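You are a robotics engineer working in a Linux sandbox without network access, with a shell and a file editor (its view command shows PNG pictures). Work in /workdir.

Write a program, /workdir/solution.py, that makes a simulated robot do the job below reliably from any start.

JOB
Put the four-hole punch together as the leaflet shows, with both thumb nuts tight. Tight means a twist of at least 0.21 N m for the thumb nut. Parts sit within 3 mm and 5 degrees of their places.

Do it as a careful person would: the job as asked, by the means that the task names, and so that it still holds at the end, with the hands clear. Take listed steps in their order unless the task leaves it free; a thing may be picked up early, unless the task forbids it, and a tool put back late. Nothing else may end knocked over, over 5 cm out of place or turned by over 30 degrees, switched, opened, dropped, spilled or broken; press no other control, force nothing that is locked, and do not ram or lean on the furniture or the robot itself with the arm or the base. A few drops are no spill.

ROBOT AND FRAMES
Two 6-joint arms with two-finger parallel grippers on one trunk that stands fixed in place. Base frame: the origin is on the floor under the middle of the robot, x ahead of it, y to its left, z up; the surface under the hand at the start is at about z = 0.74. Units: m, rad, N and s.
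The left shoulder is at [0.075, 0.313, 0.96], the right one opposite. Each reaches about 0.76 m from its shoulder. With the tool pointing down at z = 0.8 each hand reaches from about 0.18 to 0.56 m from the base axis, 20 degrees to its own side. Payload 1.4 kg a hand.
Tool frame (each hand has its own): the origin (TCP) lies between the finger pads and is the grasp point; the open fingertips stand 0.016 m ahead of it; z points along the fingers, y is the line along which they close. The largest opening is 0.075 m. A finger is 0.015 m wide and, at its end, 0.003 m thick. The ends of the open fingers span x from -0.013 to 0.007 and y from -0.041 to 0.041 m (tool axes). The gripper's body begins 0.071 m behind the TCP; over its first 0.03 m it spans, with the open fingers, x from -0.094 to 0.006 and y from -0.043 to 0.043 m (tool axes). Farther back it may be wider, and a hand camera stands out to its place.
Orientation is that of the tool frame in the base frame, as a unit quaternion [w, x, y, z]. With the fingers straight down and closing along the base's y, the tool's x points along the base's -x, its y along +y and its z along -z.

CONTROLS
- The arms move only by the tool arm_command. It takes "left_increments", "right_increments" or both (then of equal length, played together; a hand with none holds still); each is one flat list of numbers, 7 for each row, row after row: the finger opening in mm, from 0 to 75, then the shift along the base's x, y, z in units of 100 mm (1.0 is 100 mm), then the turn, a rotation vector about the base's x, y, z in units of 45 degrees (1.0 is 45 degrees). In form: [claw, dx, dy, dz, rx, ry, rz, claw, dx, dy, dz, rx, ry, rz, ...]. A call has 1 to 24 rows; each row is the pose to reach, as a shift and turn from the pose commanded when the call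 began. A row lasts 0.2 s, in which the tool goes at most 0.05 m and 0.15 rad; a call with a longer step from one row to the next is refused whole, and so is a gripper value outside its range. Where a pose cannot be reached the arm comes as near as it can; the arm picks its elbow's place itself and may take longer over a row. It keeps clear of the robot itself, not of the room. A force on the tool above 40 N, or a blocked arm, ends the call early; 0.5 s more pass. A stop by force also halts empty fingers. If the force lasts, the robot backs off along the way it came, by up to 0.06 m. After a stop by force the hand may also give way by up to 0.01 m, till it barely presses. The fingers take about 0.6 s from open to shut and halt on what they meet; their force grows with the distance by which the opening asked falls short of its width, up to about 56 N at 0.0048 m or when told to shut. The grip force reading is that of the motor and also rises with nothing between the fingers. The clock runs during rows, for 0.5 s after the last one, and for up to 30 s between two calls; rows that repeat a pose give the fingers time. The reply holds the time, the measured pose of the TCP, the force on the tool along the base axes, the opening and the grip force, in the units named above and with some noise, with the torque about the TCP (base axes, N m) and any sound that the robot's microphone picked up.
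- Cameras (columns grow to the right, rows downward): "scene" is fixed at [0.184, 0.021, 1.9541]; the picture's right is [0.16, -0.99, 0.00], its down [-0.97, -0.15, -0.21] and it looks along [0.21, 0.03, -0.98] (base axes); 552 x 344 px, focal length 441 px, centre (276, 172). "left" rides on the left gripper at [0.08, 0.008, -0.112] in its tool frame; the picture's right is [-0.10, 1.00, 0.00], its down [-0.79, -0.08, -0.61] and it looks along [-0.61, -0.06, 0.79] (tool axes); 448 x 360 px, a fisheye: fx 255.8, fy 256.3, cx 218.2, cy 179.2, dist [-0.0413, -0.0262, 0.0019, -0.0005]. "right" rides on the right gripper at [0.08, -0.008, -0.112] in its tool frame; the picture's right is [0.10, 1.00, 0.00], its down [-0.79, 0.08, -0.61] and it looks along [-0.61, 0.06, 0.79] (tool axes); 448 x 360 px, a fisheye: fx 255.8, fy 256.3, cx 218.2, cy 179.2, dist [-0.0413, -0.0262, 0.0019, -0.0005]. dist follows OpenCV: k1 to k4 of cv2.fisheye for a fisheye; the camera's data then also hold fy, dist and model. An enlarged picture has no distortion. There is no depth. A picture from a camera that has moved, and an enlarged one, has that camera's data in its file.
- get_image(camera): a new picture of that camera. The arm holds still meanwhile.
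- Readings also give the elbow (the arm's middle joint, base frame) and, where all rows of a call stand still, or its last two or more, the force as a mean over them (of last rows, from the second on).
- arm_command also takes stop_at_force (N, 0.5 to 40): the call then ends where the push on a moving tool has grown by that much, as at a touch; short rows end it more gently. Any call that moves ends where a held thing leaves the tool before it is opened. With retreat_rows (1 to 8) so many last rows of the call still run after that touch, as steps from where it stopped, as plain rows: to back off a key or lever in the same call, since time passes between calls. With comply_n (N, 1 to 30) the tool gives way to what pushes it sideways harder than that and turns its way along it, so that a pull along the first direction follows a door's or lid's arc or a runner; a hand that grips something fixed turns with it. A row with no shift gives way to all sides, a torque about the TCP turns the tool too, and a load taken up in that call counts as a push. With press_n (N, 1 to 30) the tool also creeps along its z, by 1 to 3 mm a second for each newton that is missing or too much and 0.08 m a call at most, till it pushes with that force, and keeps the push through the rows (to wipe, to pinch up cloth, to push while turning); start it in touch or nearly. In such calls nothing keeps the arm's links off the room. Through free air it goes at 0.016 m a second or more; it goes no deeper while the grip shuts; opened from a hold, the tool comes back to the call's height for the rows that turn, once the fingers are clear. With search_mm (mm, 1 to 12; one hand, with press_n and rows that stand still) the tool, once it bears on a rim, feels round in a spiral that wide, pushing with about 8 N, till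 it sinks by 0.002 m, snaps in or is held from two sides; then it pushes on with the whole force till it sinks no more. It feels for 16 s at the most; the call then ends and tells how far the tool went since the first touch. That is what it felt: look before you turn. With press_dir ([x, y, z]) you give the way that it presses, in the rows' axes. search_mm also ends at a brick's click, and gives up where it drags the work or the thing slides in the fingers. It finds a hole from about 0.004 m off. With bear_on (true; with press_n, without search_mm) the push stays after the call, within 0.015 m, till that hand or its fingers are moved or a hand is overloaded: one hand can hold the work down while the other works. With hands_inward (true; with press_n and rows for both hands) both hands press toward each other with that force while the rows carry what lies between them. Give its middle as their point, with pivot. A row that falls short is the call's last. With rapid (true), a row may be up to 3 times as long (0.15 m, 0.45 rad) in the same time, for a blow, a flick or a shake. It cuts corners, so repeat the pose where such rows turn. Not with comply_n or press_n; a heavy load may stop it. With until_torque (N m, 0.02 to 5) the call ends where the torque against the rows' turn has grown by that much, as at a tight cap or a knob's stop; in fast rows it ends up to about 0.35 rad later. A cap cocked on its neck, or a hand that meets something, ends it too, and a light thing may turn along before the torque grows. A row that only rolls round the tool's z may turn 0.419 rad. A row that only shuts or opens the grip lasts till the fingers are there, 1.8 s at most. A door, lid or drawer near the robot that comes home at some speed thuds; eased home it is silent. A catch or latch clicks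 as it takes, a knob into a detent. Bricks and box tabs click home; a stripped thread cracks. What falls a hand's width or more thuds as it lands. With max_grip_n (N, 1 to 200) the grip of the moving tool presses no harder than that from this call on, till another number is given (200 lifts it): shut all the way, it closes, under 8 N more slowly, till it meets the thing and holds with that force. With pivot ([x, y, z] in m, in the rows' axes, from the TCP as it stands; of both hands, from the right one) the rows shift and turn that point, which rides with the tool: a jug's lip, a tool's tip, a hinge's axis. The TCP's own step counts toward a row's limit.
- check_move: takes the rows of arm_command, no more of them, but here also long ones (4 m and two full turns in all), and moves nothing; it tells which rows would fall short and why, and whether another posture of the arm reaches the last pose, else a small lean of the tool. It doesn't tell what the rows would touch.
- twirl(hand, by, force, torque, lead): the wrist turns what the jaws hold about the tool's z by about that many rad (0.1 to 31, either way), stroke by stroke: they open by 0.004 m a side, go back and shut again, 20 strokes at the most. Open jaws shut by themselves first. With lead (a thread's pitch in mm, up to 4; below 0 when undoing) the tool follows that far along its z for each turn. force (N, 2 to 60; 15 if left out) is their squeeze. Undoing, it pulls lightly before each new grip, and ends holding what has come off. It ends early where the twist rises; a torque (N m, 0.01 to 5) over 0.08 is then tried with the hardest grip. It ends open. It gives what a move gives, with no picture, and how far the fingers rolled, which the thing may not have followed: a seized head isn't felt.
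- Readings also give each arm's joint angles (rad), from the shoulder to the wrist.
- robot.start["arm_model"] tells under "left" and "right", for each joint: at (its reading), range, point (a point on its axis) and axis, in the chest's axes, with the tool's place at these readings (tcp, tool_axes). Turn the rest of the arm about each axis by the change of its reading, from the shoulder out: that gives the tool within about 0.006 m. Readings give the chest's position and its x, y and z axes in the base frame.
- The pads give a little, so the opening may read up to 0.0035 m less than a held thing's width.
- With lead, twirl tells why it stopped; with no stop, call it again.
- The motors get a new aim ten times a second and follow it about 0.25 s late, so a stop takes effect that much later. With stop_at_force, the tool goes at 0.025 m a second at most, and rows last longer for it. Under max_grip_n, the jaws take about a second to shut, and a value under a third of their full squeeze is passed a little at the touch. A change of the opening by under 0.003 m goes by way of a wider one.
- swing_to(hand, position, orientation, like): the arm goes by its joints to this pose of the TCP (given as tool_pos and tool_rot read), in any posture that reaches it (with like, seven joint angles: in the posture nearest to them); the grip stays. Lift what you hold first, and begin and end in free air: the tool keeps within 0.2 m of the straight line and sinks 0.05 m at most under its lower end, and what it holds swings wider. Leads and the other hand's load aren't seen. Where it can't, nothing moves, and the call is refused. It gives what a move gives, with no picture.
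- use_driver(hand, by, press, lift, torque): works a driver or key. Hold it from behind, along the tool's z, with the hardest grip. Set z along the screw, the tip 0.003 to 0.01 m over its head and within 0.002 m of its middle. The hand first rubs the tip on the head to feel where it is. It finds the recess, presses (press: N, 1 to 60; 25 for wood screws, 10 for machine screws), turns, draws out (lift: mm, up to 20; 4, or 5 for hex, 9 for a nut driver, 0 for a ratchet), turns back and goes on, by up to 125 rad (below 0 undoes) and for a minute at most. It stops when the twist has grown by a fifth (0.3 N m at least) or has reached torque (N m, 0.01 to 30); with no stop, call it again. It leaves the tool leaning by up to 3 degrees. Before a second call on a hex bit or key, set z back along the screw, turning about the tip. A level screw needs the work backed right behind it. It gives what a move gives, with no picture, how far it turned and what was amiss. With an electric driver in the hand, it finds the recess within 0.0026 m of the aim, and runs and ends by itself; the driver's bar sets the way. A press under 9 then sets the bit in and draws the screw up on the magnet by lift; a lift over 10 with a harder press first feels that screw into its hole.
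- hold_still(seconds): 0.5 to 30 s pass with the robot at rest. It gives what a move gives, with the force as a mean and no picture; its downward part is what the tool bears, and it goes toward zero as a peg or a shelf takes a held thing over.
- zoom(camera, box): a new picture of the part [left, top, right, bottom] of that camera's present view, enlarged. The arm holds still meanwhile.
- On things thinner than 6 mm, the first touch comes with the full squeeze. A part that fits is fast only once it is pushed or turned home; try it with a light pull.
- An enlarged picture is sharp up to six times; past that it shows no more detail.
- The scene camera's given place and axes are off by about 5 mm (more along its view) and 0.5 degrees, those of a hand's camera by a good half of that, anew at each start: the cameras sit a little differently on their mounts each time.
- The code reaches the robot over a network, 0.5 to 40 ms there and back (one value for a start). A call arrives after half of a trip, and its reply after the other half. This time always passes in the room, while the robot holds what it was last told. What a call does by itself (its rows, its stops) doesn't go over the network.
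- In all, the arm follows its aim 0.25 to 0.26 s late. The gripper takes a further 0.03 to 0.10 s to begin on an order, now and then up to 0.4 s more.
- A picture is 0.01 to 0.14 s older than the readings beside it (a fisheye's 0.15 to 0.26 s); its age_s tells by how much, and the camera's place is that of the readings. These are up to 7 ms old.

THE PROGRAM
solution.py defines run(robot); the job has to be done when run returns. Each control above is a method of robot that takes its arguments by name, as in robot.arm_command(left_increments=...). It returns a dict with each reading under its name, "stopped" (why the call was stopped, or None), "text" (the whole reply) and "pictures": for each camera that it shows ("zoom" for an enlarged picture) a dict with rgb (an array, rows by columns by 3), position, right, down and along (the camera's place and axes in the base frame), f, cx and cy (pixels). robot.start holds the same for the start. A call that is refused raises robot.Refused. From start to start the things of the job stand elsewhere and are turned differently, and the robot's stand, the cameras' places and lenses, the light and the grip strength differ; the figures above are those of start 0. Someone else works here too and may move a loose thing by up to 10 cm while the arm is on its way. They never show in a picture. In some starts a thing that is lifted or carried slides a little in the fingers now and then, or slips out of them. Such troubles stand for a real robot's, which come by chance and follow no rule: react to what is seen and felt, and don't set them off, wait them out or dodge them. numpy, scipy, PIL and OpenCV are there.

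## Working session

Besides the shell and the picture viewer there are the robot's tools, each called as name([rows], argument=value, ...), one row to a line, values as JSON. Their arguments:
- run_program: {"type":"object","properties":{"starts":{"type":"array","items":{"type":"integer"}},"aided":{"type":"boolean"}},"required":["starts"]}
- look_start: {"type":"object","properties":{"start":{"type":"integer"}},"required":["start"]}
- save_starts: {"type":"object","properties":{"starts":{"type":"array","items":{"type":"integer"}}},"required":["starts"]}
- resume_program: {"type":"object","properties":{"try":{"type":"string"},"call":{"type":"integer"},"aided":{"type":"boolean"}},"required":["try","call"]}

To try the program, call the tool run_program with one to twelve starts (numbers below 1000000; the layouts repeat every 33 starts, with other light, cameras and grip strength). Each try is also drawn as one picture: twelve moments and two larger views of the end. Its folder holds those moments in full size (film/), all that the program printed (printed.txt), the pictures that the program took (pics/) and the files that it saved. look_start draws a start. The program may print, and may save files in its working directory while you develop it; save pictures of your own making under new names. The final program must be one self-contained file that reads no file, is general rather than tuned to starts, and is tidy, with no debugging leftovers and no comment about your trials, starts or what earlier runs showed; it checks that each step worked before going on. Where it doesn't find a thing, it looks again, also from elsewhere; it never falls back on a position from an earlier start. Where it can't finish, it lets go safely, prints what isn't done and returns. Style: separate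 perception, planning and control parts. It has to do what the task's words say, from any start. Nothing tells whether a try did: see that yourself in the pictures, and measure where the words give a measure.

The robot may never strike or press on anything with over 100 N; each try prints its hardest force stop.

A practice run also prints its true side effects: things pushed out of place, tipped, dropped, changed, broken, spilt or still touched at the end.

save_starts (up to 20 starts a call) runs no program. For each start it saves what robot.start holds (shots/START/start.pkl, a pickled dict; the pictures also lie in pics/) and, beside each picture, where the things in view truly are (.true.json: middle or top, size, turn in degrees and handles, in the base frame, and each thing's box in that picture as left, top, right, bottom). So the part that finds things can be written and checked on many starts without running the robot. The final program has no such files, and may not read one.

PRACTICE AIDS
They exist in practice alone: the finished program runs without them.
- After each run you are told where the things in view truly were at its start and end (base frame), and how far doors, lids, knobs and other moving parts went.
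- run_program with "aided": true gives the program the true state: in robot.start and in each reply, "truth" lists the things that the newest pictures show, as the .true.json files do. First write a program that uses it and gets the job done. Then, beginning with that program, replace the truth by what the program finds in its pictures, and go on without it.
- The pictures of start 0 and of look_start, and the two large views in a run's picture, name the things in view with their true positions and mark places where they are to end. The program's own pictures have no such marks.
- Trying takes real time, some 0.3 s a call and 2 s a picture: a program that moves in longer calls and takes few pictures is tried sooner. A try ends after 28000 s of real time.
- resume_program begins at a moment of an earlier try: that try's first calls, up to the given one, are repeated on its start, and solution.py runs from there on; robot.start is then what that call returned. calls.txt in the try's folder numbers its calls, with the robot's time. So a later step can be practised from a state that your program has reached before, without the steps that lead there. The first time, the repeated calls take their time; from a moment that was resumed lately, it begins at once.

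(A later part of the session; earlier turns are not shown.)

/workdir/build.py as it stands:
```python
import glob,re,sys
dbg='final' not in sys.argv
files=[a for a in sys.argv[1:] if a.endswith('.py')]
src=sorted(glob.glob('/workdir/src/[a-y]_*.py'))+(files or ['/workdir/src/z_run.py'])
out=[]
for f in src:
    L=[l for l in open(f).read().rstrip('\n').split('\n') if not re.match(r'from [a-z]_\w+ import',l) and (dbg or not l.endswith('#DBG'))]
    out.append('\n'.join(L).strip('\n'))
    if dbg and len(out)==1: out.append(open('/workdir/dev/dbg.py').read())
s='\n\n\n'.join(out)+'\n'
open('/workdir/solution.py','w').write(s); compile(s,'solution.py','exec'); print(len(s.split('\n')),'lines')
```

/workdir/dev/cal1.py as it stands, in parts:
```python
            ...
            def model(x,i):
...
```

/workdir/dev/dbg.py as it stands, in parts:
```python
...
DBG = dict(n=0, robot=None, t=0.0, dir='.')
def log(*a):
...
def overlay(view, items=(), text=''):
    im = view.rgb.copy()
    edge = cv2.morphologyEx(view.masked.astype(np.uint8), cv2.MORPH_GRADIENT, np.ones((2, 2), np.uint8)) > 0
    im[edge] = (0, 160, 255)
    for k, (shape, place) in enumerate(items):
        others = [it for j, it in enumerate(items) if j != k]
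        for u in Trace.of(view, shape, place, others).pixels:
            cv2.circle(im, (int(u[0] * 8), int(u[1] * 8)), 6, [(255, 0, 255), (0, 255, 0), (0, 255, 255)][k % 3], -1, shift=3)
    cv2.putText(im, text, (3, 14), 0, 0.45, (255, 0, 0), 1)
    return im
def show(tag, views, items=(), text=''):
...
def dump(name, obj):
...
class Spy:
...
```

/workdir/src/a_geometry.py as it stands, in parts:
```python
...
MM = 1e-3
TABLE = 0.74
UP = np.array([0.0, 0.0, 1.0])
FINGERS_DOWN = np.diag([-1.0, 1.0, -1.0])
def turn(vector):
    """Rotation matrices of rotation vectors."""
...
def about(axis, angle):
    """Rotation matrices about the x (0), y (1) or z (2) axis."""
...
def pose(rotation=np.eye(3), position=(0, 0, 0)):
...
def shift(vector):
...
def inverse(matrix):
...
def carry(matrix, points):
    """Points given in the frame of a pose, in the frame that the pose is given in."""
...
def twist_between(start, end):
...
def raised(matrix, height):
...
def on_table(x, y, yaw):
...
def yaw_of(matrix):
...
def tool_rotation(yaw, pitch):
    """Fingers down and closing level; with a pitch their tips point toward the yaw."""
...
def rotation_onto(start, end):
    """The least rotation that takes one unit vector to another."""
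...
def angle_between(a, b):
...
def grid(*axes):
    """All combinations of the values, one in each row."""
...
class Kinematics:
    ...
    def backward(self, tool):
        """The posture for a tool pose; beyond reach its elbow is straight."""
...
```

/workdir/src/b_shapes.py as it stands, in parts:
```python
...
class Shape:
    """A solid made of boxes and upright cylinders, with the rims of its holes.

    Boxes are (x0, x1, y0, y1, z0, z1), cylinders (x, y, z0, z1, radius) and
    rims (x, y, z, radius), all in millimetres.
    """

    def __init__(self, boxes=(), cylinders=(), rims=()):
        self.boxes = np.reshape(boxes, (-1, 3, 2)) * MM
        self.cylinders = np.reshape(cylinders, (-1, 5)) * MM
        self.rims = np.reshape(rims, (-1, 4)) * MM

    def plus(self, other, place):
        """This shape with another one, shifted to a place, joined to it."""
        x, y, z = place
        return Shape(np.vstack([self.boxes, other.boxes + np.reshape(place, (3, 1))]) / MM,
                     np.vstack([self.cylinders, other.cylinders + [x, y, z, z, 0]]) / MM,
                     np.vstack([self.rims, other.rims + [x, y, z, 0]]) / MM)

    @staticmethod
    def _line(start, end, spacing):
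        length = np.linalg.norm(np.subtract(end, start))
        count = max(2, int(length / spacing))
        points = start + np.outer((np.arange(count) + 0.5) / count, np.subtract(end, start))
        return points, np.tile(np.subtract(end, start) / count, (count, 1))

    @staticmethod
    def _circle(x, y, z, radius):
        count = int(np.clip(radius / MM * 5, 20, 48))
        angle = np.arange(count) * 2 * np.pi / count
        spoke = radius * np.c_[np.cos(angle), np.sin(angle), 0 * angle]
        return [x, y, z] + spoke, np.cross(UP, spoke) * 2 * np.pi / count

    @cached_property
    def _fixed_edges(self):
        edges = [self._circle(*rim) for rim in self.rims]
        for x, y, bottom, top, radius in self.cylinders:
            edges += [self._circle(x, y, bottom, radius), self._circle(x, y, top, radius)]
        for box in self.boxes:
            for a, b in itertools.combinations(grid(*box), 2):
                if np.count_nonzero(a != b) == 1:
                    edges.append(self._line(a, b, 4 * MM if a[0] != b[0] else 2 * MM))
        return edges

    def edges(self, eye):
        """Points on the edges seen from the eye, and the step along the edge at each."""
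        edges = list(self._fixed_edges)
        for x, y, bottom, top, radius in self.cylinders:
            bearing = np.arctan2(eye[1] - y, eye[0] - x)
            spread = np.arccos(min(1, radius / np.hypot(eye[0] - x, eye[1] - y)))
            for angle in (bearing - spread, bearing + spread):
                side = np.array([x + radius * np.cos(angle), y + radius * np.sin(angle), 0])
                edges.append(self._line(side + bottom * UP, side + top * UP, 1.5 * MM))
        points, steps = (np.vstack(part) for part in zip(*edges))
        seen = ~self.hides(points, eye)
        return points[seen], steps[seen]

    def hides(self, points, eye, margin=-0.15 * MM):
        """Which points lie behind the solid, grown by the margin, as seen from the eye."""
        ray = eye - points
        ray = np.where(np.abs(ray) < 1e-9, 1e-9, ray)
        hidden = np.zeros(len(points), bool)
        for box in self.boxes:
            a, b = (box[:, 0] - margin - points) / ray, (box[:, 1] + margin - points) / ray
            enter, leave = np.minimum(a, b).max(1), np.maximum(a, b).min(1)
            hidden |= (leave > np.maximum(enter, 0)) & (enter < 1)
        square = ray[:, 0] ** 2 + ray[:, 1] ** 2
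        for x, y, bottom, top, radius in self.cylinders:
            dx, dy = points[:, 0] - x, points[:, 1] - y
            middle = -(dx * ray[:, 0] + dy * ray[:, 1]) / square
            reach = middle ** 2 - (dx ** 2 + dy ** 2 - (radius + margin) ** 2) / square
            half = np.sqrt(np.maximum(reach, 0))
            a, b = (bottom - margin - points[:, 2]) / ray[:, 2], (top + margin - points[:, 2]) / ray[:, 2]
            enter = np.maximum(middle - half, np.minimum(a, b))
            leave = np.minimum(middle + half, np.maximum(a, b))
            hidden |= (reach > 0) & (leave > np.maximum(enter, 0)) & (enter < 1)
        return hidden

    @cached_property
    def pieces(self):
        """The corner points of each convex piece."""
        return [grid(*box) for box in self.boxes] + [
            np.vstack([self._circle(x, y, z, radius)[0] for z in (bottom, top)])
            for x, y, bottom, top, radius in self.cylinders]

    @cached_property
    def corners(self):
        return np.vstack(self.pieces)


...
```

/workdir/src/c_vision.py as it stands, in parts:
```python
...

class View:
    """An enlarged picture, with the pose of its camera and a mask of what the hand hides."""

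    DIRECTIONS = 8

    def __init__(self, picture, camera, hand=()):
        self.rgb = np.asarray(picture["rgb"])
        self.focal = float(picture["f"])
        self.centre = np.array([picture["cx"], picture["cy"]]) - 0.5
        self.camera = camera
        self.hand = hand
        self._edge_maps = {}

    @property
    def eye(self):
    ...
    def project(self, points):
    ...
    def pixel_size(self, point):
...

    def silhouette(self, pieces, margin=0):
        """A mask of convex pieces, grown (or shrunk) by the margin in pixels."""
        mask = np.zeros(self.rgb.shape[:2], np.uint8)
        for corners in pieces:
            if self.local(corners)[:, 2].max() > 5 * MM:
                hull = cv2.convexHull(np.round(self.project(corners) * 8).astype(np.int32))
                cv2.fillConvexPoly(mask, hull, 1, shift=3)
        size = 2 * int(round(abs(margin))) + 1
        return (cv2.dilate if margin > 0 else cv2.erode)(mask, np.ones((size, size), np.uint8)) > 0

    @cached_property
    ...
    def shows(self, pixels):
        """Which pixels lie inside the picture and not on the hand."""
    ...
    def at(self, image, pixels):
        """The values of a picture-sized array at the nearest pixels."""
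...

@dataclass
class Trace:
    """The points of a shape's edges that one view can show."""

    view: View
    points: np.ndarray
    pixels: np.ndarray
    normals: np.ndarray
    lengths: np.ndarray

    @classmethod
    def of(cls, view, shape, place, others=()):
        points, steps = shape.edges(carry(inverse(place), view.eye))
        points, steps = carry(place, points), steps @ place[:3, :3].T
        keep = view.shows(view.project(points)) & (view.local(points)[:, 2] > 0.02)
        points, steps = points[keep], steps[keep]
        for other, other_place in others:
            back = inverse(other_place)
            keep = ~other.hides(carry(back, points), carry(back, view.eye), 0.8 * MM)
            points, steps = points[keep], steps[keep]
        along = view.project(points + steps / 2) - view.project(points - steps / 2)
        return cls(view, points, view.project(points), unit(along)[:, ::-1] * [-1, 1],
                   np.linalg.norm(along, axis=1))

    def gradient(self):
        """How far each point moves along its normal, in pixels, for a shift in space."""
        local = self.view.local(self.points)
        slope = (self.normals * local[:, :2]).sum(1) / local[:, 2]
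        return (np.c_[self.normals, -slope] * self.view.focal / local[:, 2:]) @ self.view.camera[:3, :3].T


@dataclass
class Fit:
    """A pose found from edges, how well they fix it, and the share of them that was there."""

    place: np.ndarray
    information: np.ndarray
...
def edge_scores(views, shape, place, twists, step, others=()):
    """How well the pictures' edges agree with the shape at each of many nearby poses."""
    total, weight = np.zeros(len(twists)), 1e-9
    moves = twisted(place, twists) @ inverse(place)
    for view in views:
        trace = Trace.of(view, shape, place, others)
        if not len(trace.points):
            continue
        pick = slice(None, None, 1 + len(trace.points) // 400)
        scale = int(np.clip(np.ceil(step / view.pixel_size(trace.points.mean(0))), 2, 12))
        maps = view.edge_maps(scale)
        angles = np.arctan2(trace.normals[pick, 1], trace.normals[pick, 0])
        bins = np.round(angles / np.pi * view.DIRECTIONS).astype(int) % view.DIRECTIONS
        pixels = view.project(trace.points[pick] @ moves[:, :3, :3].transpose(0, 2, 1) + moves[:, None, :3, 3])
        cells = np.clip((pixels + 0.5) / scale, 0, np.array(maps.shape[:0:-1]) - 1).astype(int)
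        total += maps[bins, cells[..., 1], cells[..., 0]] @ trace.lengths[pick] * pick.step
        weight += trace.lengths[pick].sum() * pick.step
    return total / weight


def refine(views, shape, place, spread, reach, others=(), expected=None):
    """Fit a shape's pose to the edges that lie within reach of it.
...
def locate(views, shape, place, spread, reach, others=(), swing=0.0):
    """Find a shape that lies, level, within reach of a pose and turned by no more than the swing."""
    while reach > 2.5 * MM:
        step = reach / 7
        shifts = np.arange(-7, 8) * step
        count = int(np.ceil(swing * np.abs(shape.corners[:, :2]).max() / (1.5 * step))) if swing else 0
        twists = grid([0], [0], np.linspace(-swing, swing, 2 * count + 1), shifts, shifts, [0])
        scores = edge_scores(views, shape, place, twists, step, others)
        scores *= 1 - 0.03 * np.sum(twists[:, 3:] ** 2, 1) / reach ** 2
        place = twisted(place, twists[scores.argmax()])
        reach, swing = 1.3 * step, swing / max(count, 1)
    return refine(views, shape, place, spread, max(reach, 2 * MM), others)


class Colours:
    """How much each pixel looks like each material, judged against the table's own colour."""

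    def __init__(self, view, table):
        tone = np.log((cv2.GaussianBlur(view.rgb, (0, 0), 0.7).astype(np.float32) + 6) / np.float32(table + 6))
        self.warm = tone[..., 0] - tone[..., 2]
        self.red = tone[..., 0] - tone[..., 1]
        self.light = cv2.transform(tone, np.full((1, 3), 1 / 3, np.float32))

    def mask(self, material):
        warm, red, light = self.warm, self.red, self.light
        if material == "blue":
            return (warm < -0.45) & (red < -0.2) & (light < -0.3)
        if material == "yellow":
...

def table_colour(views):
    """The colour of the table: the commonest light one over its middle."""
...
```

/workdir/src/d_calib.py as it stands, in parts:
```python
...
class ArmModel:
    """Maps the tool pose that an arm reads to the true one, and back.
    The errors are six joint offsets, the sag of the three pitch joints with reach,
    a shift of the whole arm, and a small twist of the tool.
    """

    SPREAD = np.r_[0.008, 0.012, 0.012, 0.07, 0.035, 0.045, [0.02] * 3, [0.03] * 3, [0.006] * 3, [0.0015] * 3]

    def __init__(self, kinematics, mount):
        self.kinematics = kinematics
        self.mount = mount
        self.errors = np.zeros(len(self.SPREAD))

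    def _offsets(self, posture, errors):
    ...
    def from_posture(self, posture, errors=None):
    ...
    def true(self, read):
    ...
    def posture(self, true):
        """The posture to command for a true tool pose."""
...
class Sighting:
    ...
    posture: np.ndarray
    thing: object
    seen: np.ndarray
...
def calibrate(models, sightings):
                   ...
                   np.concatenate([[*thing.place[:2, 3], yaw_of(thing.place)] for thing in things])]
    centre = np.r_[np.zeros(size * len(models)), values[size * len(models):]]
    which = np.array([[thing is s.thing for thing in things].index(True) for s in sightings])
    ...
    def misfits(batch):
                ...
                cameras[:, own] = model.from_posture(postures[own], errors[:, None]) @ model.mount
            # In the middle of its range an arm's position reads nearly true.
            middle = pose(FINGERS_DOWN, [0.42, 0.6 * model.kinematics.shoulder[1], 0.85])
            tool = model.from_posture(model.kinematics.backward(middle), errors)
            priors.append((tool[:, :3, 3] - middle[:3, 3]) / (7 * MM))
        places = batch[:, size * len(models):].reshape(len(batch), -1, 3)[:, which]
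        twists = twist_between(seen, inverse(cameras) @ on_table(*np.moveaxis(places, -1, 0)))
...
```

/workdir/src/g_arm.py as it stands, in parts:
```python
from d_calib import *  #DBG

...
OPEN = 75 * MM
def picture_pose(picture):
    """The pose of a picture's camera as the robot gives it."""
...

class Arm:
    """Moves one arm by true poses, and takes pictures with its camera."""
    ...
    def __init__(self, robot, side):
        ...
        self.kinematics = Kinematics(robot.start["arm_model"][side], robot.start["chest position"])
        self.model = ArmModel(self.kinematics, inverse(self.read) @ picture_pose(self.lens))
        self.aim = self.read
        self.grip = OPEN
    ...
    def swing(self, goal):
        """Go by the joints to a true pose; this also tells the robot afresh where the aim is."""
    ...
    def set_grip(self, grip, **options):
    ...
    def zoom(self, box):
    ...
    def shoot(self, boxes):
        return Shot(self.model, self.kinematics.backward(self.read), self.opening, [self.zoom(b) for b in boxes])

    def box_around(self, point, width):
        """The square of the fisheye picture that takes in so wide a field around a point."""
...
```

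```bash
cd /workdir && python3 - <<'E'
import re
s=open('src/b_shapes.py').read()
s=s.replace('''    """A solid made of boxes and upright cylinders, with the rims of its holes.

    Boxes are (x0, x1, y0, y1, z0, z1), cylinders (x, y, z0, z1, radius) and
    rims (x, y, z, radius), all in millimetres.
    """

    def __init__(self, boxes=(), cylinders=(), rims=()):
        self.boxes = np.reshape(boxes, (-1, 3, 2)) * MM
        self.cylinders = np.reshape(cylinders, (-1, 5)) * MM
        self.rims = np.reshape(rims, (-1, 4)) * MM

    def plus(self, other, place):
        """This shape with another one, shifted to a place, joined to it."""
        x, y, z = place
        return Shape(np.vstack([self.boxes, other.boxes + np.reshape(place, (3, 1))]) / MM,
                     np.vstack([self.cylinders, other.cylinders + [x, y, z, z, 0]]) / MM,
                     np.vstack([self.rims, other.rims + [x, y, z, 0]]) / MM)

    @staticmethod
    def _line(start, end, spacing):
        length = np.linalg.norm(np.subtract(end, start))
        count = max(2, int(length / spacing))
''','''    """A solid made of boxes and upright cylinders, with the rims of its holes and other lines.

    Boxes are (x0, x1, y0, y1, z0, z1), cylinders (x, y, z0, z1, radius), rims
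    (x, y, z, radius) and lines pairs of points, all in millimetres.
    """

    def __init__(self, boxes=(), cylinders=(), rims=(), lines=()):
        self.boxes = np.reshape(boxes, (-1, 3, 2)) * MM
        self.cylinders = np.reshape(cylinders, (-1, 5)) * MM
        self.rims = np.reshape(rims, (-1, 4)) * MM
        self.lines = np.reshape(lines, (-1, 2, 3)) * MM

    @staticmethod
    def _line(start, end):
        count = int(3 * np.sqrt(np.linalg.norm(end - start) / MM)) + 1
''')
s=s.replace('''        edges = [self._circle(*rim) for rim in self.rims]
''','''        edges = [self._circle(*rim) for rim in self.rims] + [self._line(*line) for line in self.lines]
''')
s=s.replace("self._line(a, b, 4 * MM if a[0] != b[0] else 2 * MM)","self._line(a, b)").replace("side + top * UP, 1.5 * MM)","side + top * UP)")
s=s[:s.index('    @cached_property\n    def pieces')]+'''    @cached_property
    def pieces(self):
        """The corner points of each convex piece; tall boxes come in slices."""
        pieces = []
        for x, y, (bottom, top) in self.boxes:
            levels = np.linspace(bottom, top, 2 + int((top - bottom) / (25 * MM)))
            pieces += [grid(x, y, pair) for pair in zip(levels, levels[1:])]
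        return pieces + [np.vstack([self._circle(x, y, z, radius)[0] for z in (bottom, top)])
                         for x, y, bottom, top, radius in self.cylinders]

    @cached_property
    def corners(self):
        return np.vstack(self.pieces)

    @cached_property
    def middle(self):
        return (self.corners.min(0) + self.corners.max(0)) / 2

    @cached_property
    def height(self):
        return self.corners[:, 2].max()


# What a pixel can show.
HIDDEN, BARE, BLUE, YELLOW, RED, WOOD, STEEL, BLACK = range(8)


@dataclass(frozen=True, eq=False)
class Kind:
    """A sort of thing: its shape, the materials it may show, and how it is held.

    The fingers close on the width, with their tips at the grip height above its lower face.
    """

    name: str
    shape: Shape
    materials: tuple
    count: int = 1
    width: float = 0.0
    grip: float = 0.0
    reversible: bool = False

    @property
    def small(self):
        return not len(self.shape.boxes)


# The frame of a bar lies under the middle of its row of holes, with x along the row.
HOLES = (-120, -40, 40, 120)
STUDS = (-158, 158)
BASE = Kind("base", Shape([(-180, 180, -58, 32, 0, 16)], [(x, 0, 16, 65, 3.95) for x in STUDS],
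                          [(x, 0, 16, 5.3) for x in HOLES]), (BLUE, STEEL, BLACK), 1, 90 * MM)
BED = Kind("paper bed", Shape([(-172, 172, -36, 22, 0, 10), (-140, 140, 14.3, 22, 10, 18.5)], (),
                              [(x, 0, 10, 9.85) for x in HOLES] + [(x, 0, 10, 4.8) for x in STUDS]),
           (YELLOW, WOOD), 1, 58 * MM, 2.5 * MM)
GUIDE = Kind("guide bar", Shape([(-172, 172, -13, 13, 0, 16)], (),
                                [(x, 0, 16, 9) for x in HOLES] + [(x, 0, 13, 3.3) for x in HOLES]
                                + [(x, 0, 16, 4.8) for x in STUDS]),
             (STEEL, BLACK, BLUE), 1, 26 * MM, 3 * MM, True)
HANDLE = Kind("handle bar", Shape([(-138, 138, -15.5, 15.5, 0, 20)]), (RED, WOOD), 1, 31 * MM, 3 * MM, True)

# The frame of a small part lies in the middle of its lower face, with z along its axis.
DIE = Kind("die", Shape((), [(0, 0, 0, 7, 5), (0, 0, 7, 17, 9)], [(0, 0, 0, 3.15), (0, 0, 17, 3.15)]),
           (STEEL, BLACK), 4, 18 * MM, 9 * MM)
COLLAR = Kind("collar", Shape((), [(0, 0, 0, 12, 11)], [(0, 0, 0, 4.6), (0, 0, 12, 4.6)]),
              (BLACK, STEEL), 2, 22 * MM, 3 * MM, True)
NUT = Kind("thumb nut", Shape((), [(0, 0, 0, 4, 8), (0, 0, 4, 13, 14)], [(0, 0, 0, 4), (0, 0, 13, 4)]),
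           (YELLOW, WOOD, BLACK), 2, 28 * MM, 4 * MM)
SPRING = Kind("spring", Shape((), [(0, 0, 0, 26, 7.5)]), (YELLOW, WOOD, BLACK), 4, 15 * MM, 11 * MM, True)
PIN = Kind("pin", Shape((), [(0, 0, 0, 37, 3), (0, 0, 37, 49, 8)]), (BLACK, STEEL), 4, 16 * MM, 39 * MM)
BARS = (BASE, BED, GUIDE, HANDLE)
SMALL_PARTS = (DIE, COLLAR, NUT, SPRING, PIN)

# What else stands on the table.
SLOTS = (-50, 0, 50, 100)
PLATE = (-125, 125, -45, 45, 0, 5)
DIE_RACK = Kind("die rack", Shape([PLATE, (-75, 125, -41, -6.5, 5, 13)], [(x, 25, 5, 22, 3.5) for x in SLOTS],
                                  [(x, -24, 13, 5.3) for x in SLOTS]), (WOOD,))
PIN_RACK = Kind("pin rack", Shape([PLATE, (-75, 125, -17, 17, 5, 27)], (), [(x, 0, 27, 3.4) for x in SLOTS]),
                (WOOD,))
LEAFLET = Kind("leaflet", Shape([(0, 3, -210, 210, 0, 297)], lines=(
    [((0, -200, z), (0, 200, z)) for z in (94, 186)] + [((0, y, 94), (0, y, 280)) for y in (-100.5, 0, 100.5)]
    + [((0, -194, z), (0, -60, z)) for z in (28, 62)] + [((0, y, 28), (0, y, 62)) for y in (-194, -60)])),
    (BLUE, YELLOW, RED, WOOD, STEEL, BLACK))
LEAFLET_LEAN = pose(about(1, 0.51))
TRUNK = Kind("robot", Shape([(-200, 167, -435, 435, 0, 66)], [(60, y, 66, 280, 55) for y in (-300, 300)]),
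             (BLUE, STEEL, BLACK))


@dataclass(eq=False)
class Thing:
    """Something at a place; once it is seated it belongs to the punch."""

    kind: Kind
    place: np.ndarray
    seated: bool = False

    @property
    def shape(self):
        return self.kind.shape

    @property
    def middle(self):
        return carry(self.place, self.shape.middle)

    @property
    def pieces(self):
        return [carry(self.place, piece) for piece in self.shape.pieces]

    @property
    def tilt(self):
        return angle_between(self.place[:3, 2], UP)

    def hides(self, points, eye, margin=0.8 * MM):
        back = inverse(self.place)
        return self.shape.hides(carry(back, points), carry(back, eye), margin)


class Gripper:
    """The hand's shape in the tool frame."""

    # Sections of a finger from its tip back: z, x of the far edge, x of the near edge, thickness.
    SECTIONS = np.array([(16, -7, 6, 2.8), (0, -19, 6.5, 5.5), (-10, -28, 7, 7.5), (-25, -45, 7, 14),
                         (-40, -70, 7, 21), (-50, -96, 7, 25), (-62, -96, 7, 26)]) * MM
    BODY = Shape([(-96, 7, -46, 46, -84, -60), (-92, -60, -16, 16, -115, -85), (-15, 85, -5, 5, -128, -117)],
                 [(-44, 0, -190, -85, 31)])
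    CAMERA = Shape([(-14, 14, -14, 14, -24, 0)])

    @classmethod
    def finger_pieces(cls, opening):
        pieces = []
        for side in (-1, 1):
            rings = [grid([far, near], side * (opening / 2 + np.array([0, thickness])), [z])
                     for z, far, near, thickness in cls.SECTIONS]
            pieces += [np.vstack(pair) for pair in zip(rings, rings[1:])]
        return pieces

    @staticmethod
    def finger_outline(opening):
        """The edges of both fingers that stand out in the hand's camera."""
        corners = np.array([(-45, 0, -35), (-6.5, 0, 16), (5.5, 0, 16), (5.5, 2.5, 16), (6, 7, -10), (6.5, 15, -29)])
        chains = [(corners + [0, opening / MM / 2, 0]) * [1, side, 1] for side in (-1, 1)]
        return Shape(lines=[line for chain in chains for line in zip(chain, chain[1:])])
'''
open('src/b_shapes.py','w').write(s)

s=open('src/c_vision.py').read()
s=s.replace('''    """An enlarged picture, with the pose of its camera and a mask of what the hand hides."""

    DIRECTIONS = 8

    def __init__(self, picture, camera, hand=()):''','''    """An enlarged picture, with its camera's pose, the table's colour in it and the pieces of the hand."""

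    DIRECTIONS = 8

    def __init__(self, picture, camera, table=None, hand=()):''').replace('''        self.hand = hand
''','''        self.table = table
        self.hand = hand
''')
s=s.replace('''    @cached_property
    def smooth(self):''','''    @cached_property
    def materials(self):
        """The material at each pixel, judged by its colour against the table's."""
        tone = np.log((cv2.GaussianBlur(self.rgb, (0, 0), 0.8).astype(np.float32) + 6) / np.float32(self.table + 6))
        tone = cv2.transform(tone, np.float32([[1, 0, -1], [1, -1, 0], [1 / 3, 1 / 3, 1 / 3]]))
        samples = tone[::6, ::6].reshape(-1, 3)
        bare = (np.abs(samples) < [0.15, 0.1, 0.6]).all(1)
        if bare.mean() > 0.2:
            tone -= np.median(samples[bare], 0)
        warm, red, light = cv2.split(tone)
        materials = np.full(warm.shape, BARE, np.uint8)
        materials[(warm < -0.12) | (light > 0.45)] = STEEL
        materials[(light < -0.8) & (warm < 0.12)] = BLACK
        materials[(warm < -0.38) & (red < -0.15) & (light < -0.25)] = BLUE
        materials[(warm > 0.25) & (red > 0.11)] = WOOD
        materials[(warm > 0.22) & (red < 0.33 * warm)] = YELLOW
        materials[(red > 0.45) & (red > 0.7 * warm)] = RED
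        materials[self.masked] = HIDDEN
        return materials

    def unexplained(self, things):
        """The materials, with those that known things account for hidden."""
        materials = self.materials.copy()
        for thing in things:
            if thing.kind.materials == (WOOD,):
                continue
            margin = min(2.5 * MM / self.pixel_size(thing.middle), 10) + 1
            covered = self.silhouette(thing.pieces, margin)
            own = np.isin(np.arange(8), thing.kind.materials + (BARE,))
            materials[covered] = np.where(own, HIDDEN, np.arange(8))[materials[covered]]
        return materials

    @cached_property
    def smooth(self):''')
s=s.replace('''        for other, other_place in others:
            back = inverse(other_place)
            keep = ~other.hides(carry(back, points), carry(back, view.eye), 0.8 * MM)
            points, steps = points[keep], steps[keep]
''','''        for other in others:
            if len(points) and view.may_hide(other, points):
                keep = ~other.hides(points, view.eye)
                points, steps = points[keep], steps[keep]
''')
s=s.replace('''    def silhouette(self, pieces, margin=0):''','''    def may_hide(self, thing, points):
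        """Whether a thing overlaps the points' part of the picture at all."""
        own, theirs = self.project(carry(thing.place, thing.shape.corners)), self.project(points)
        return (own.min(0) < theirs.max(0) + 5).all() and (own.max(0) > theirs.min(0) - 5).all()

    def silhouette(self, pieces, margin=0):''')
s=s.replace('''        """A mask of convex pieces, grown (or shrunk) by the margin in pixels."""
        mask = np.zeros(self.rgb.shape[:2], np.uint8)
        for corners in pieces:
            if self.local(corners)[:, 2].max() > 5 * MM:
                hull = cv2.convexHull(np.round(self.project(corners) * 8).astype(np.int32))
                cv2.fillConvexPoly(mask, hull, 1, shift=3)
        size = 2 * int(round(abs(margin))) + 1
        return (cv2.dilate if margin > 0 else cv2.erode)(mask, np.ones((size, size), np.uint8)) > 0
''','''        """A mask of convex pieces, grown by the margin in pixels."""
        mask = np.zeros(self.rgb.shape[:2], np.uint8)
        for corners in pieces:
            if self.local(corners)[:, 2].max() > 5 * MM:
                paint_hull(mask, self.project(corners), 1)
        size = 2 * int(round(margin)) + 1
        return cv2.dilate(mask, np.ones((size, size), np.uint8)) > 0
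''')
s=s.replace('''class View:''','''def paint_hull(image, pixels, value):
    cv2.fillConvexPoly(image, cv2.convexHull(np.round(pixels * 8).astype(np.int32)), value, shift=3)


class View:''')
s=s.replace("len(trace.points) // 400","len(trace.points) // 250").replace('''        step = reach / 7
        shifts = np.arange(-7, 8) * step
        count = int(np.ceil(swing * np.abs(shape.corners[:, :2]).max() / (1.5 * step))) if swing else 0
''','''        step = reach / 5
        shifts = np.arange(-5, 6) * step
        count = int(np.ceil(swing * 0.12 / step))
''').replace("reach, swing = 1.3 * step, swing / max(count, 1)","reach, swing = 1.1 * step, swing / max(count, 1)")
s=s[:s.index('class Colours:')]+s[s.index('def table_colour'):]
open('src/c_vision.py','w').write(s)

s=open('src/d_calib.py').read()
s=s.replace('''    SPREAD = np.r_[0.008, 0.012, 0.012, 0.07, 0.035, 0.045, [0.02] * 3, [0.03] * 3, [0.006] * 3, [0.0015] * 3]

    def __init__(self, kinematics, mount):
        self.kinematics = kinematics
        self.mount = mount
        self.errors = np.zeros(len(self.SPREAD))
''','''    USUAL = np.r_[[0] * 6, 0.024, 0.012, 0.012, [0] * 9]
    SPREAD = np.r_[0.008, 0.012, 0.012, 0.07, 0.035, 0.045, [0.012] * 3, [0.03] * 3, [0.006] * 3, [0.0015] * 3]

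    def __init__(self, kinematics, mount):
        self.kinematics = kinematics
        self.mount = mount
        self.errors = self.USUAL.copy()
        self.table = None

    def miss_in_middle(self, errors):
        """How far off the position reads in the middle of the arm's range, where it is nearly true."""
        middle = pose(FINGERS_DOWN, [0.42, 0.6 * self.kinematics.shoulder[1], 0.85])
        return self.from_posture(self.kinematics.backward(middle), errors)[..., :3, 3] - middle[:3, 3]
''').replace('''    a shift of the whole arm, and a small twist of the tool.
''','''    a shift of the whole arm, and a small twist of the tool.  The mount is the pose
    of the hand's camera in the tool frame, and table the table's colour in its pictures.
''')
s=s.replace('''            # In the middle of its range an arm's position reads nearly true.
            middle = pose(FINGERS_DOWN, [0.42, 0.6 * model.kinematics.shoulder[1], 0.85])
            tool = model.from_posture(model.kinematics.backward(middle), errors)
            priors.append((tool[:, :3, 3] - middle[:3, 3]) / (7 * MM))
''','''            priors.append(model.miss_in_middle(errors) / (7 * MM))
''').replace("np.r_[np.zeros(size * len(models)), values","np.r_[np.tile(ArmModel.USUAL, len(models)), values").replace("thing: object","thing: Thing")
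s=s.replace('''@dataclass
class Sighting:''','''@dataclass
class Shot:
    """Enlarged pictures taken by a hand's camera in one posture."""

    model: ArmModel
    posture: np.ndarray
    opening: float
    pictures: list

    @property
    def tool(self):
        return self.model.from_posture(self.posture)

    def views(self):
        """The pictures, placed by the arm's model as it now stands."""
        tool = self.tool
        hand = [carry(tool, piece) for piece in Gripper.finger_pieces(self.opening) + Gripper.BODY.pieces[:1]]
        return [View(picture, tool @ self.model.mount, self.model.table, hand) for picture in self.pictures]


def views_of(shots):
    return (view for shot in shots for view in shot.views())


def fit_mount(shot):
    """Correct the camera's mount by where it sees the fingers; False if they were not seen."""
    views = [View(picture, shot.model.mount) for picture in shot.pictures]
    fit = locate(views, Gripper.finger_outline(shot.opening), pose(), [0.004] * 3 + [0.004] * 3, 14 * MM)
    log('mount', twist_between(pose(), fit.place) * 1e3, '%.2f' % fit.share)  #DBG
    if fit.share > 0.6:
        shot.model.mount = inverse(fit.place) @ shot.model.mount
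    return fit.share > 0.6


@dataclass
class Sighting:''')
open('src/d_calib.py','w').write(s)
E
cat > src/e_scene.py <<'E'
from d_calib import *  #DBG


# =============================================================================
# Perception: finding the things on the table
# =============================================================================

class Chart:
    """A grid over the table, seen from above: rows run along x, columns along y."""

    CORNER, SIZE = np.array([0.10, -0.80]), np.array([0.76, 1.60])

    def __init__(self, cell):
        self.cell = cell
        self.shape = tuple(np.round(self.SIZE / cell).astype(int))

    def point(self, index):
        """The x and y of a cell given by its flat index."""
        return self.CORNER + np.stack(np.unravel_index(index, self.shape), -1) * self.cell

    def pixels(self, points):
        return ((np.asarray(points)[..., :2] - self.CORNER) / self.cell)[..., ::-1]

    def disc(self, radius):
        steps = np.arange(-int(radius / self.cell), int(radius / self.cell) + 1) * self.cell
        return (np.hypot(*np.meshgrid(steps, steps)) <= radius).astype(np.uint8)

    def votes(self, sheets, height):
        """How many pictures show each material in each cell of the level plane at that height."""
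        plane = np.array([[0, self.cell, self.CORNER[0]], [self.cell, 0, self.CORNER[1]],
                          [0, 0, TABLE + height], [0, 0, 1]])
        one_vote = np.eye(8, dtype=np.uint8).view(np.uint64)[:, 0]
        total = np.zeros(self.shape, np.uint64)
        for sheet in sheets:
            warp = sheet.lens @ inverse(sheet.shot.tool @ sheet.shot.model.mount)[:3] @ plane
            total += one_vote[cv2.warpPerspective(sheet.materials, warp, self.shape[::-1],
                                                  flags=cv2.WARP_INVERSE_MAP | cv2.INTER_NEAREST)]
        return total.view(np.uint8).reshape(self.shape + (8,)).astype(np.float32)

    def shares(self, sheets, height, doubt=0.01):
        """The share of the pictures that show each material, less where there are few."""
        votes = self.votes(sheets, height)
        return votes / (votes[..., BARE:].sum(2, keepdims=True) + doubt)

    def match(self, share, box, yaws):
        """The level pose at which a rectangle is best filled by a share, and best stands out."""
        steps = np.arange(-0.21, 0.2101, self.cell)
        best = (-np.inf, None)
        for yaw in yaws:
            local = grid(steps, steps) @ about(2, yaw)[:2, :2]
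            outside = (np.abs(local - box[:2].mean(1)) - np.diff(box[:2])[:, 0] / 2).max(1)
            inner, rim = outside < 0, (outside >= 0) & (outside < 14 * MM)
            kernel = np.float32(inner / inner.sum() - 0.7 * rim / rim.sum()).reshape(len(steps), -1)
            response = cv2.filter2D(share, -1, kernel, borderType=cv2.BORDER_REPLICATE)
            if response.max() > best[0]:
                best = (response.max(), on_table(*self.point(response.argmax()), yaw))
        return best


@dataclass
class Sheet:
    """The materials in one picture, less those that known things account for."""

    shot: Shot
    lens: np.ndarray
    materials: np.ndarray


def sheets_of(shots, known=()):
    return [Sheet(shot, np.array([[view.focal, 0, view.centre[0]], [0, view.focal, view.centre[1]], [0, 0, 1]]),
                  view.unexplained(known)) for shot in shots for view in shot.views()]


def align_wrist(model, shots):
    """Find the wrist's offsets roughly: those at which the pictures agree best on the coloured things."""
    chart, sheets = Chart(7 * MM), sheets_of(shots)

    def agreement(offsets):
        model.errors = model.USUAL.copy()
        model.errors[3:6] = offsets
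        model.errors[9:12] -= model.miss_in_middle(model.errors)
        votes = chart.votes(sheets, 12 * MM)
        coloured = votes[..., BLUE:STEEL]
        return (coloured * (coloured - 1)).sum() / (1 + ((votes[..., BARE:].sum(2) - 1) * coloured.sum(2)).sum())

    best = np.zeros(3)
    for joint, step, count in ((0, 0.03, 7), (1, 0.02, 5), (2, 0.02, 5), (0, 0.012, 3), (1, 0.01, 2), (2, 0.01, 2)):
        best = max(best + np.outer(np.arange(-count, count + 1) * step, np.eye(3)[joint]), key=agreement)
    agreement(best)


def spot_large(shots, kind, known):
    """A rough place for a bar or a rack by its colour; None if there is no such patch."""
    chart, box = Chart(6 * MM), kind.shape.boxes[0]
    share = chart.shares(sheets_of(shots, known), 0.7 * box[2, 1], 0.3)[..., kind.materials[0]]
    for thing in known:
        if thing.kind.materials[0] == kind.materials[0]:
            share = np.ascontiguousarray(share)
            paint_hull(share, chart.pixels(thing.pieces[0]), 0)
    score, place = chart.match(np.ascontiguousarray(share), box, np.radians(np.arange(-90, 90, 3)))
    log('spot', kind.name, '%.2f' % score, place[:2, 3] * 1e3, '%.0f' % np.degrees(yaw_of(place)))  #DBG
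    return Thing(kind, place) if score > 0.3 else None


def end_for_end(thing):
    """The pose of a bar turned round within its own outline."""
    middle = shift(thing.shape.middle)
    return thing.place @ middle @ pose(about(2, np.pi)) @ inverse(middle)


def sight(shots, things, reach, swing=0.0):
    """Find bars and racks by their edges in each shot that shows enough of them."""
    sightings = []
    for shot in shots:
        views = shot.views()
        for thing in things:
            others = [other for other in things if other is not thing]
            if sum(Trace.of(view, thing.shape, thing.place, others).lengths.sum() for view in views) > 350:
                fit = locate(views, thing.shape, thing.place, [0.02] * 3 + [reach] * 3, reach, others, swing)
                if fit.share > 0.45:
                    sightings.append(Sighting.of(shot.model, shot.posture, thing, views[0].camera, fit))
    return sightings


def best_reading(shots, choices, others=()):
    """Of several things that fill one outline, the one whose holes the pictures show."""
    scores = np.zeros(len(choices))
    nudges = grid([0], [0], [0], *[[-1.5 * MM, 0, 1.5 * MM]] * 2, [0])
    for view in views_of(shots):
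        for index, thing in enumerate(choices):
            holes = Shape(rims=thing.shape.rims / MM)
            length = Trace.of(view, holes, thing.place, others).lengths.sum()
            if length > 20:
                scores[index] += length * (edge_scores([view], holes, thing.place, nudges, MM, others).max() - 0.3)
    log('reading', [t.kind.name for t in choices], scores)  #DBG
    return choices[scores.argmax()]


def find_leaflet(shots, known):
    """Find the leaflet by the red bars in its lowest row of pictures, then by its lines."""
    chart = Chart(6 * MM)
    share = np.ascontiguousarray(chart.shares(sheets_of(shots, known), 47 * MM, 0.5)[..., RED])
    score, place = chart.match(share, np.array([[16, 38], [-177, 85]]) * MM, np.radians(np.arange(-30, 31, 3)))
    views = best_views(shots, carry(place, [0.04, 0, 0.07]), 5, known)
    fit = locate(views, LEAFLET.shape, place @ LEAFLET_LEAN, [1e-4, 1e-4, 0.03, 0.02, 0.02, 1e-5], 70 * MM, known, 0.15)
    log('leaflet %.2f %.2f' % (score, fit.share), place[:2, 3] * 1e3, fit.place[:2, 3] * 1e3, '%.0f' % np.degrees(yaw_of(fit.place)))  #DBG
    return Thing(LEAFLET, fit.place) if fit.share > 0.35 else None


def best_views(shots, point, count, others=()):
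    """The views that show a point in the most detail."""
    around = point + grid(*[[-8 * MM, 8 * MM]] * 2, [0])
    ranked = []
    for view in views_of(shots):
        if view.local(point)[2] > 0.05 and view.shows(view.project(around)).all():
            hidden = np.any([other.hides(around, view.eye) for other in others] + [np.zeros(4, bool)], 0)
            size = np.linalg.norm(point - view.eye) / view.focal
            ranked.append((size * (1 + 2 * hidden.mean()), len(ranked), view))
    return [view for _, _, view in sorted(ranked)[:count]]


# -- small parts ----------------------------------------------------------------

# For each piece of a small part, how much each material at a pixel speaks for it.
LOOKS_STEEL = np.array([0, -0.15, 0, -0.5, -0.5, -0.4, 1, 0.1])
LOOKS_BLACK = np.array([0, -1, 0.4, -1, -1, -1, 0.4, 1])
LOOKS_BRASS = np.array([0, -1, -1, 1, -1, -0.3, -0.7, -0.3])
LOOKS_WIRE = np.array([0, -0.3, -0.5, 1, -0.5, 0, -0.3, 0])
LOOKS = {DIE: (LOOKS_STEEL, LOOKS_STEEL), COLLAR: (LOOKS_BLACK,), NUT: (LOOKS_BRASS, LOOKS_BRASS),
         SPRING: (LOOKS_WIRE,), PIN: (0.3 * LOOKS_STEEL, LOOKS_BLACK)}


def axes_of(kind):
    """Directions in which the axis of a small part can point when it isn't upright."""
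    tilts = (25, 55, 90, 105, 140, 180) if kind is PIN else (25, 55, 90) if kind.reversible else (30, 90, 180)
    axes = []
    for tilt in np.radians(tilts):
        count = max(1, round((16 if kind is PIN else 10) * np.sin(tilt)))
        axes += [about(2, yaw) @ about(1, tilt) @ UP for yaw in np.arange(count) * 2 * np.pi / count]
    return axes


@dataclass
class Guess:
    """A small part that may be there; the evidence is in square millimetres for each view."""

    thing: Thing
    evidence: float
    colour: float
    edges: float = 0.0

    @property
    def convincing(self):
        least_colour, least_edges = {DIE: (0.12, 0.45), SPRING: (0.2, 0.0)}.get(self.thing.kind, (0.3, 0.35))
        return self.colour > least_colour and self.edges > least_edges


class Inspection:
    """Weighs what a few views show at one spot against the known kinds of small part."""

    def __init__(self, views, others):
        self.views, self.others = views, others
        self.materials = [view.unexplained(others) for view in views]

    def colours(self, thing, shifts):
        """The evidence of the colours for a thing at each shift, and the most that it could be."""
        total, most = np.zeros(len(shifts)), 1e-9
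        for view, materials in zip(self.views, self.materials):
            step = 1.5 * MM / view.pixel_size(thing.middle)
            corner = view.project(thing.middle) - 32 * step
            canvas = np.zeros((65, 65), np.uint8)
            pieces = thing.pieces
            for index in np.argsort([-np.linalg.norm(piece.mean(0) - view.eye) for piece in pieces]):
                paint_hull(canvas, (view.project(pieces[index]) - corner) / step, int(index) + 1)
            rows, columns = np.nonzero(cv2.erode(canvas, np.ones((2, 2), np.uint8)))
            looks = np.array(LOOKS[thing.kind])[canvas[rows, columns] - 1]
            moves = view.project(thing.middle + shifts) - view.project(thing.middle)
            pixels = corner + (np.c_[columns, rows] - 0.5) * step + moves[:, None]
            seen = np.where((pixels > 0).all(2) & (pixels < materials.shape[::-1]).all(2),
                            view.at(materials, pixels), HIDDEN)
            total += looks[np.arange(len(rows)), seen].sum(1)
            most += looks.max(1).sum()
        return total * 1.5 ** 2 / len(self.views), most * 1.5 ** 2 / len(self.views)

    def search(self, thing, shifts):
        """The best of some shifts for a thing that stays above the table."""
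        lowest = min(piece[:, 2].min() for piece in thing.pieces) + shifts[:, 2] - TABLE
        evidence, most = self.colours(thing, shifts)
        twists = np.c_[0 * shifts, shifts]
        edges = edge_scores(self.views, thing.shape, thing.place, twists, 1.5 * MM, self.others)
        score = evidence + self.outline_weight(thing.kind) * (edges - 0.5) - 1e6 * (lowest < -1.5 * MM)
        best = (score - 1500 * np.maximum(lowest, 0)).argmax()
        return Guess(Thing(thing.kind, shift(shifts[best]) @ thing.place), score[best], evidence[best] / most)

    @staticmethod
    def outline_weight(kind):
        return {DIE: 400, COLLAR: 400, NUT: 500, SPRING: 100, PIN: 500}[kind]

    def polish(self, guess, tilt):
        """Fit a guess to the edges; the tilt is how freely its axis may turn."""
        thing = guess.thing
        fit = refine(self.views, thing.shape, thing.place, [tilt] * 3 + [0.002, 0.002, 0.001], 2 * MM, self.others)
        thing = Thing(thing.kind, fit.place)
        evidence, most = self.colours(thing, np.zeros((1, 3)))
        edges = edge_scores(self.views, thing.shape, thing.place, np.zeros((1, 6)), MM, self.others)[0]
        score = evidence[0] + self.outline_weight(thing.kind) * (edges - 0.5)
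        return Guess(thing, score, evidence[0] / most, edges)

    def with_axis(self, kind, axis, point):
        """The best guess for a part whose bulk lies near a point."""
        x, y, bottom, top, _ = kind.shape.cylinders[-1]
        place = pose(rotation_onto(UP, axis), point) @ shift([0, 0, -(bottom + top) / 2])
        place = raised(place, max(0, TABLE - carry(place, kind.shape.corners)[:, 2].min()))
        steps = np.arange(-3, 4) * 2.2 * MM
        return self.search(Thing(kind, place), grid(steps, steps, np.arange(-4, 3) * 3 * MM))

    def identify(self, point, kinds):
        """The most likely small part near a point; None if nothing fits."""
        guesses = [self.polish(self.with_axis(kind, UP, point), 0.01) for kind in kinds]
        best = max(guesses, key=lambda guess: guess.evidence)
        tipped = [self.with_axis(kind, axis, point) for kind in kinds for axis in axes_of(kind)
                  if axis[2] < -0.99 or best.edges < 0.75 or best.colour < 0.3]
        for guess in sorted(tipped, key=lambda guess: -guess.evidence)[:5]:
            for _ in range(2):
                guess = self.polish(guess, 0.2 if guess.thing.tilt < 3 else 0.01)
            guess.evidence -= 15
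            guesses.append(guess)
        best = max(guesses, key=lambda guess: guess.evidence)
        self.ranking = sorted(guesses, key=lambda guess: -guess.evidence)  #DBG
        return best if best.convincing else None


def blobs(shots, known):
    """Points where the pictures agree on a small patch that nothing known accounts for.

    Each comes with the kinds of part that have its colour, the clearest first.
    """
    chart, sheets, found = Chart(3 * MM), sheets_of(shots, known), []
    heights = np.array([6, 12, 17, 23, 31, 43, 50]) * MM
    palettes = (([STEEL], (DIE, COLLAR)), ([BLACK], (COLLAR, PIN, DIE)), ([YELLOW], (NUT, SPRING)))
    core, ring = chart.disc(6.5 * MM), chart.disc(27 * MM) - np.pad(chart.disc(18 * MM), 3)
    kernel = np.float32(np.pad(core, 7) / core.sum() - ring / ring.sum())
    layers = [chart.shares(sheets, height, 1.0) for height in heights]
    for materials, kinds in palettes:
        stack = np.array([cv2.filter2D(layer[..., materials].sum(2), -1, kernel) for layer in layers])
        response = stack.max(0)
        for index in np.flatnonzero((response > 0.2) & (response == cv2.dilate(response, chart.disc(12 * MM)))):
            height = heights[stack.reshape(len(heights), -1)[:, index].argmax()]
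            found.append((response.flat[index], np.r_[chart.point(index), TABLE + height], kinds))
    return [(point, kinds, s) for s, point, kinds in sorted(found, key=lambda blob: -blob[0])]


def find_small_parts(shots, known):
    """The small parts that the shots show besides the known things."""
    parts = []
    for point, kinds, strength in blobs(shots, known):
        if any(part.hides(point[None], point + MM * UP, 5 * MM)[0] for part in parts):
            continue
        views = best_views(shots, point, 4, known + parts)
        inspection = Inspection(views, known + parts)
        guess = inspection.identify(point, kinds) if len(views) > 1 else None
        if len(views) > 1: log('blob %.2f' % strength, (point - TABLE * UP) * 1e3, len(views), 'OK' if guess else '--', ' | '.join('%s t%.0f %.0f c%.2f e%.2f' % (g.thing.kind.name, np.degrees(g.thing.tilt), g.evidence, g.colour, g.edges) for g in inspection.ranking[:3]))  #DBG
        if guess:
            parts.append(guess.thing)
    return parts
E
python3 - <<'E'
s=open('/workdir/src/g_arm.py').read()
s=s[:s.index('@dataclass\nclass Shot')]+s[s.index('class Arm:'):]
s=s.replace('from d_calib','from e_scene')
s=s.replace('''        self.model = ArmModel(self.kinematics, inverse(self.read) @ picture_pose(self.lens))
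''','''        self.given_mount = inverse(self.read) @ picture_pose(self.lens)
        self.model = ArmModel(self.kinematics, self.given_mount)
''').replace('''        return Shot(self.model, self.kinematics.backward(self.read), self.opening, [self.zoom(b) for b in boxes])
''','''        pictures = [self.zoom(box) for box in boxes]
        read = picture_pose(pictures[-1]) @ inverse(self.given_mount)
        return Shot(self.model, self.kinematics.backward(read), self.opening, pictures)
''')
open('/workdir/src/g_arm.py','w').write(s)
d=open('/workdir/dev/dbg.py').read()
d=d.replace('''    for k, (shape, place) in enumerate(items):
        others = [it for j, it in enumerate(items) if j != k]
        for u in Trace.of(view, shape, place, others).pixels:
            cv2.circle(im, (int(u[0] * 8), int(u[1] * 8)), 6,''','''    for k, t in enumerate(items):
        for u in Trace.of(view, t.shape, t.place, [o for o in items if o is not t]).pixels:
            cv2.circle(im, (int(u[0] * 8), int(u[1] * 8)), 5,''')
open('/workdir/dev/dbg.py','w').write(d)
E
cat > exp/survey.py <<'E'
TILES=[(30,30,230,230),(206,30,406,230)]
def run(robot):
    robot=Spy(robot); arms=[Arm(robot,s) for s in('left','right')]; D=dict(start=robot.start,shots=[],fingers=[])
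    def park(a): sg=np.sign(a.kinematics.shoulder[1]); a.swing(pose(tool_rotation(1.45*sg,0),[0.1,0.6*sg,1.0]))
    for a in arms: park(a)
    for a in arms:
        sg=np.sign(a.kinematics.shoulder[1]); S=a.kinematics.shoulder
        for i,(az,r,z,yaw,pitch) in enumerate([(0.9,.24,.9,-1.2,.2),(.7,.24,.94,-.6,.1),(.5,.4,.94,-1.2,-.1),(.5,.48,.9,-1.2,.3),(.3,.52,.94,-.6,.5),(.3,.48,.94,1.2,.5),(.3,.36,.94,.9,.1),(-.2,.36,.9,1.2,.2),(-.2,.52,.94,.3,.5),(-.2,.44,.94,-1.2,.1),(-.5,.48,.94,-.9,.4),(-.8,.32,.98,.9,-.1)]):
            T=pose(tool_rotation(sg*(az+yaw),pitch),[S[0]+r*np.cos(az),S[1]+sg*r*np.sin(az),z])
            a.swing(T); a.reply=robot.hold_still(seconds=.5); pics=[];tr=[]
            for b in TILES: pics.append(a.zoom(b)); tr.append(robot.truth)
            D['shots'].append((a.side,a.read,a.opening,pics,tr))
            if i in(1,6):
                a.set_grip(.055); a.reply=robot.hold_still(seconds=.5); D['fingers'].append((a.side,a.read,a.opening,[a.zoom(a.box_around(carry(a.tool,[0,0,0]),.09))]))
                a.set_grip(OPEN)
        park(a)
    dump('survey',D)
E
python3 build.py exp/survey.py
```

```text
1332 lines
```

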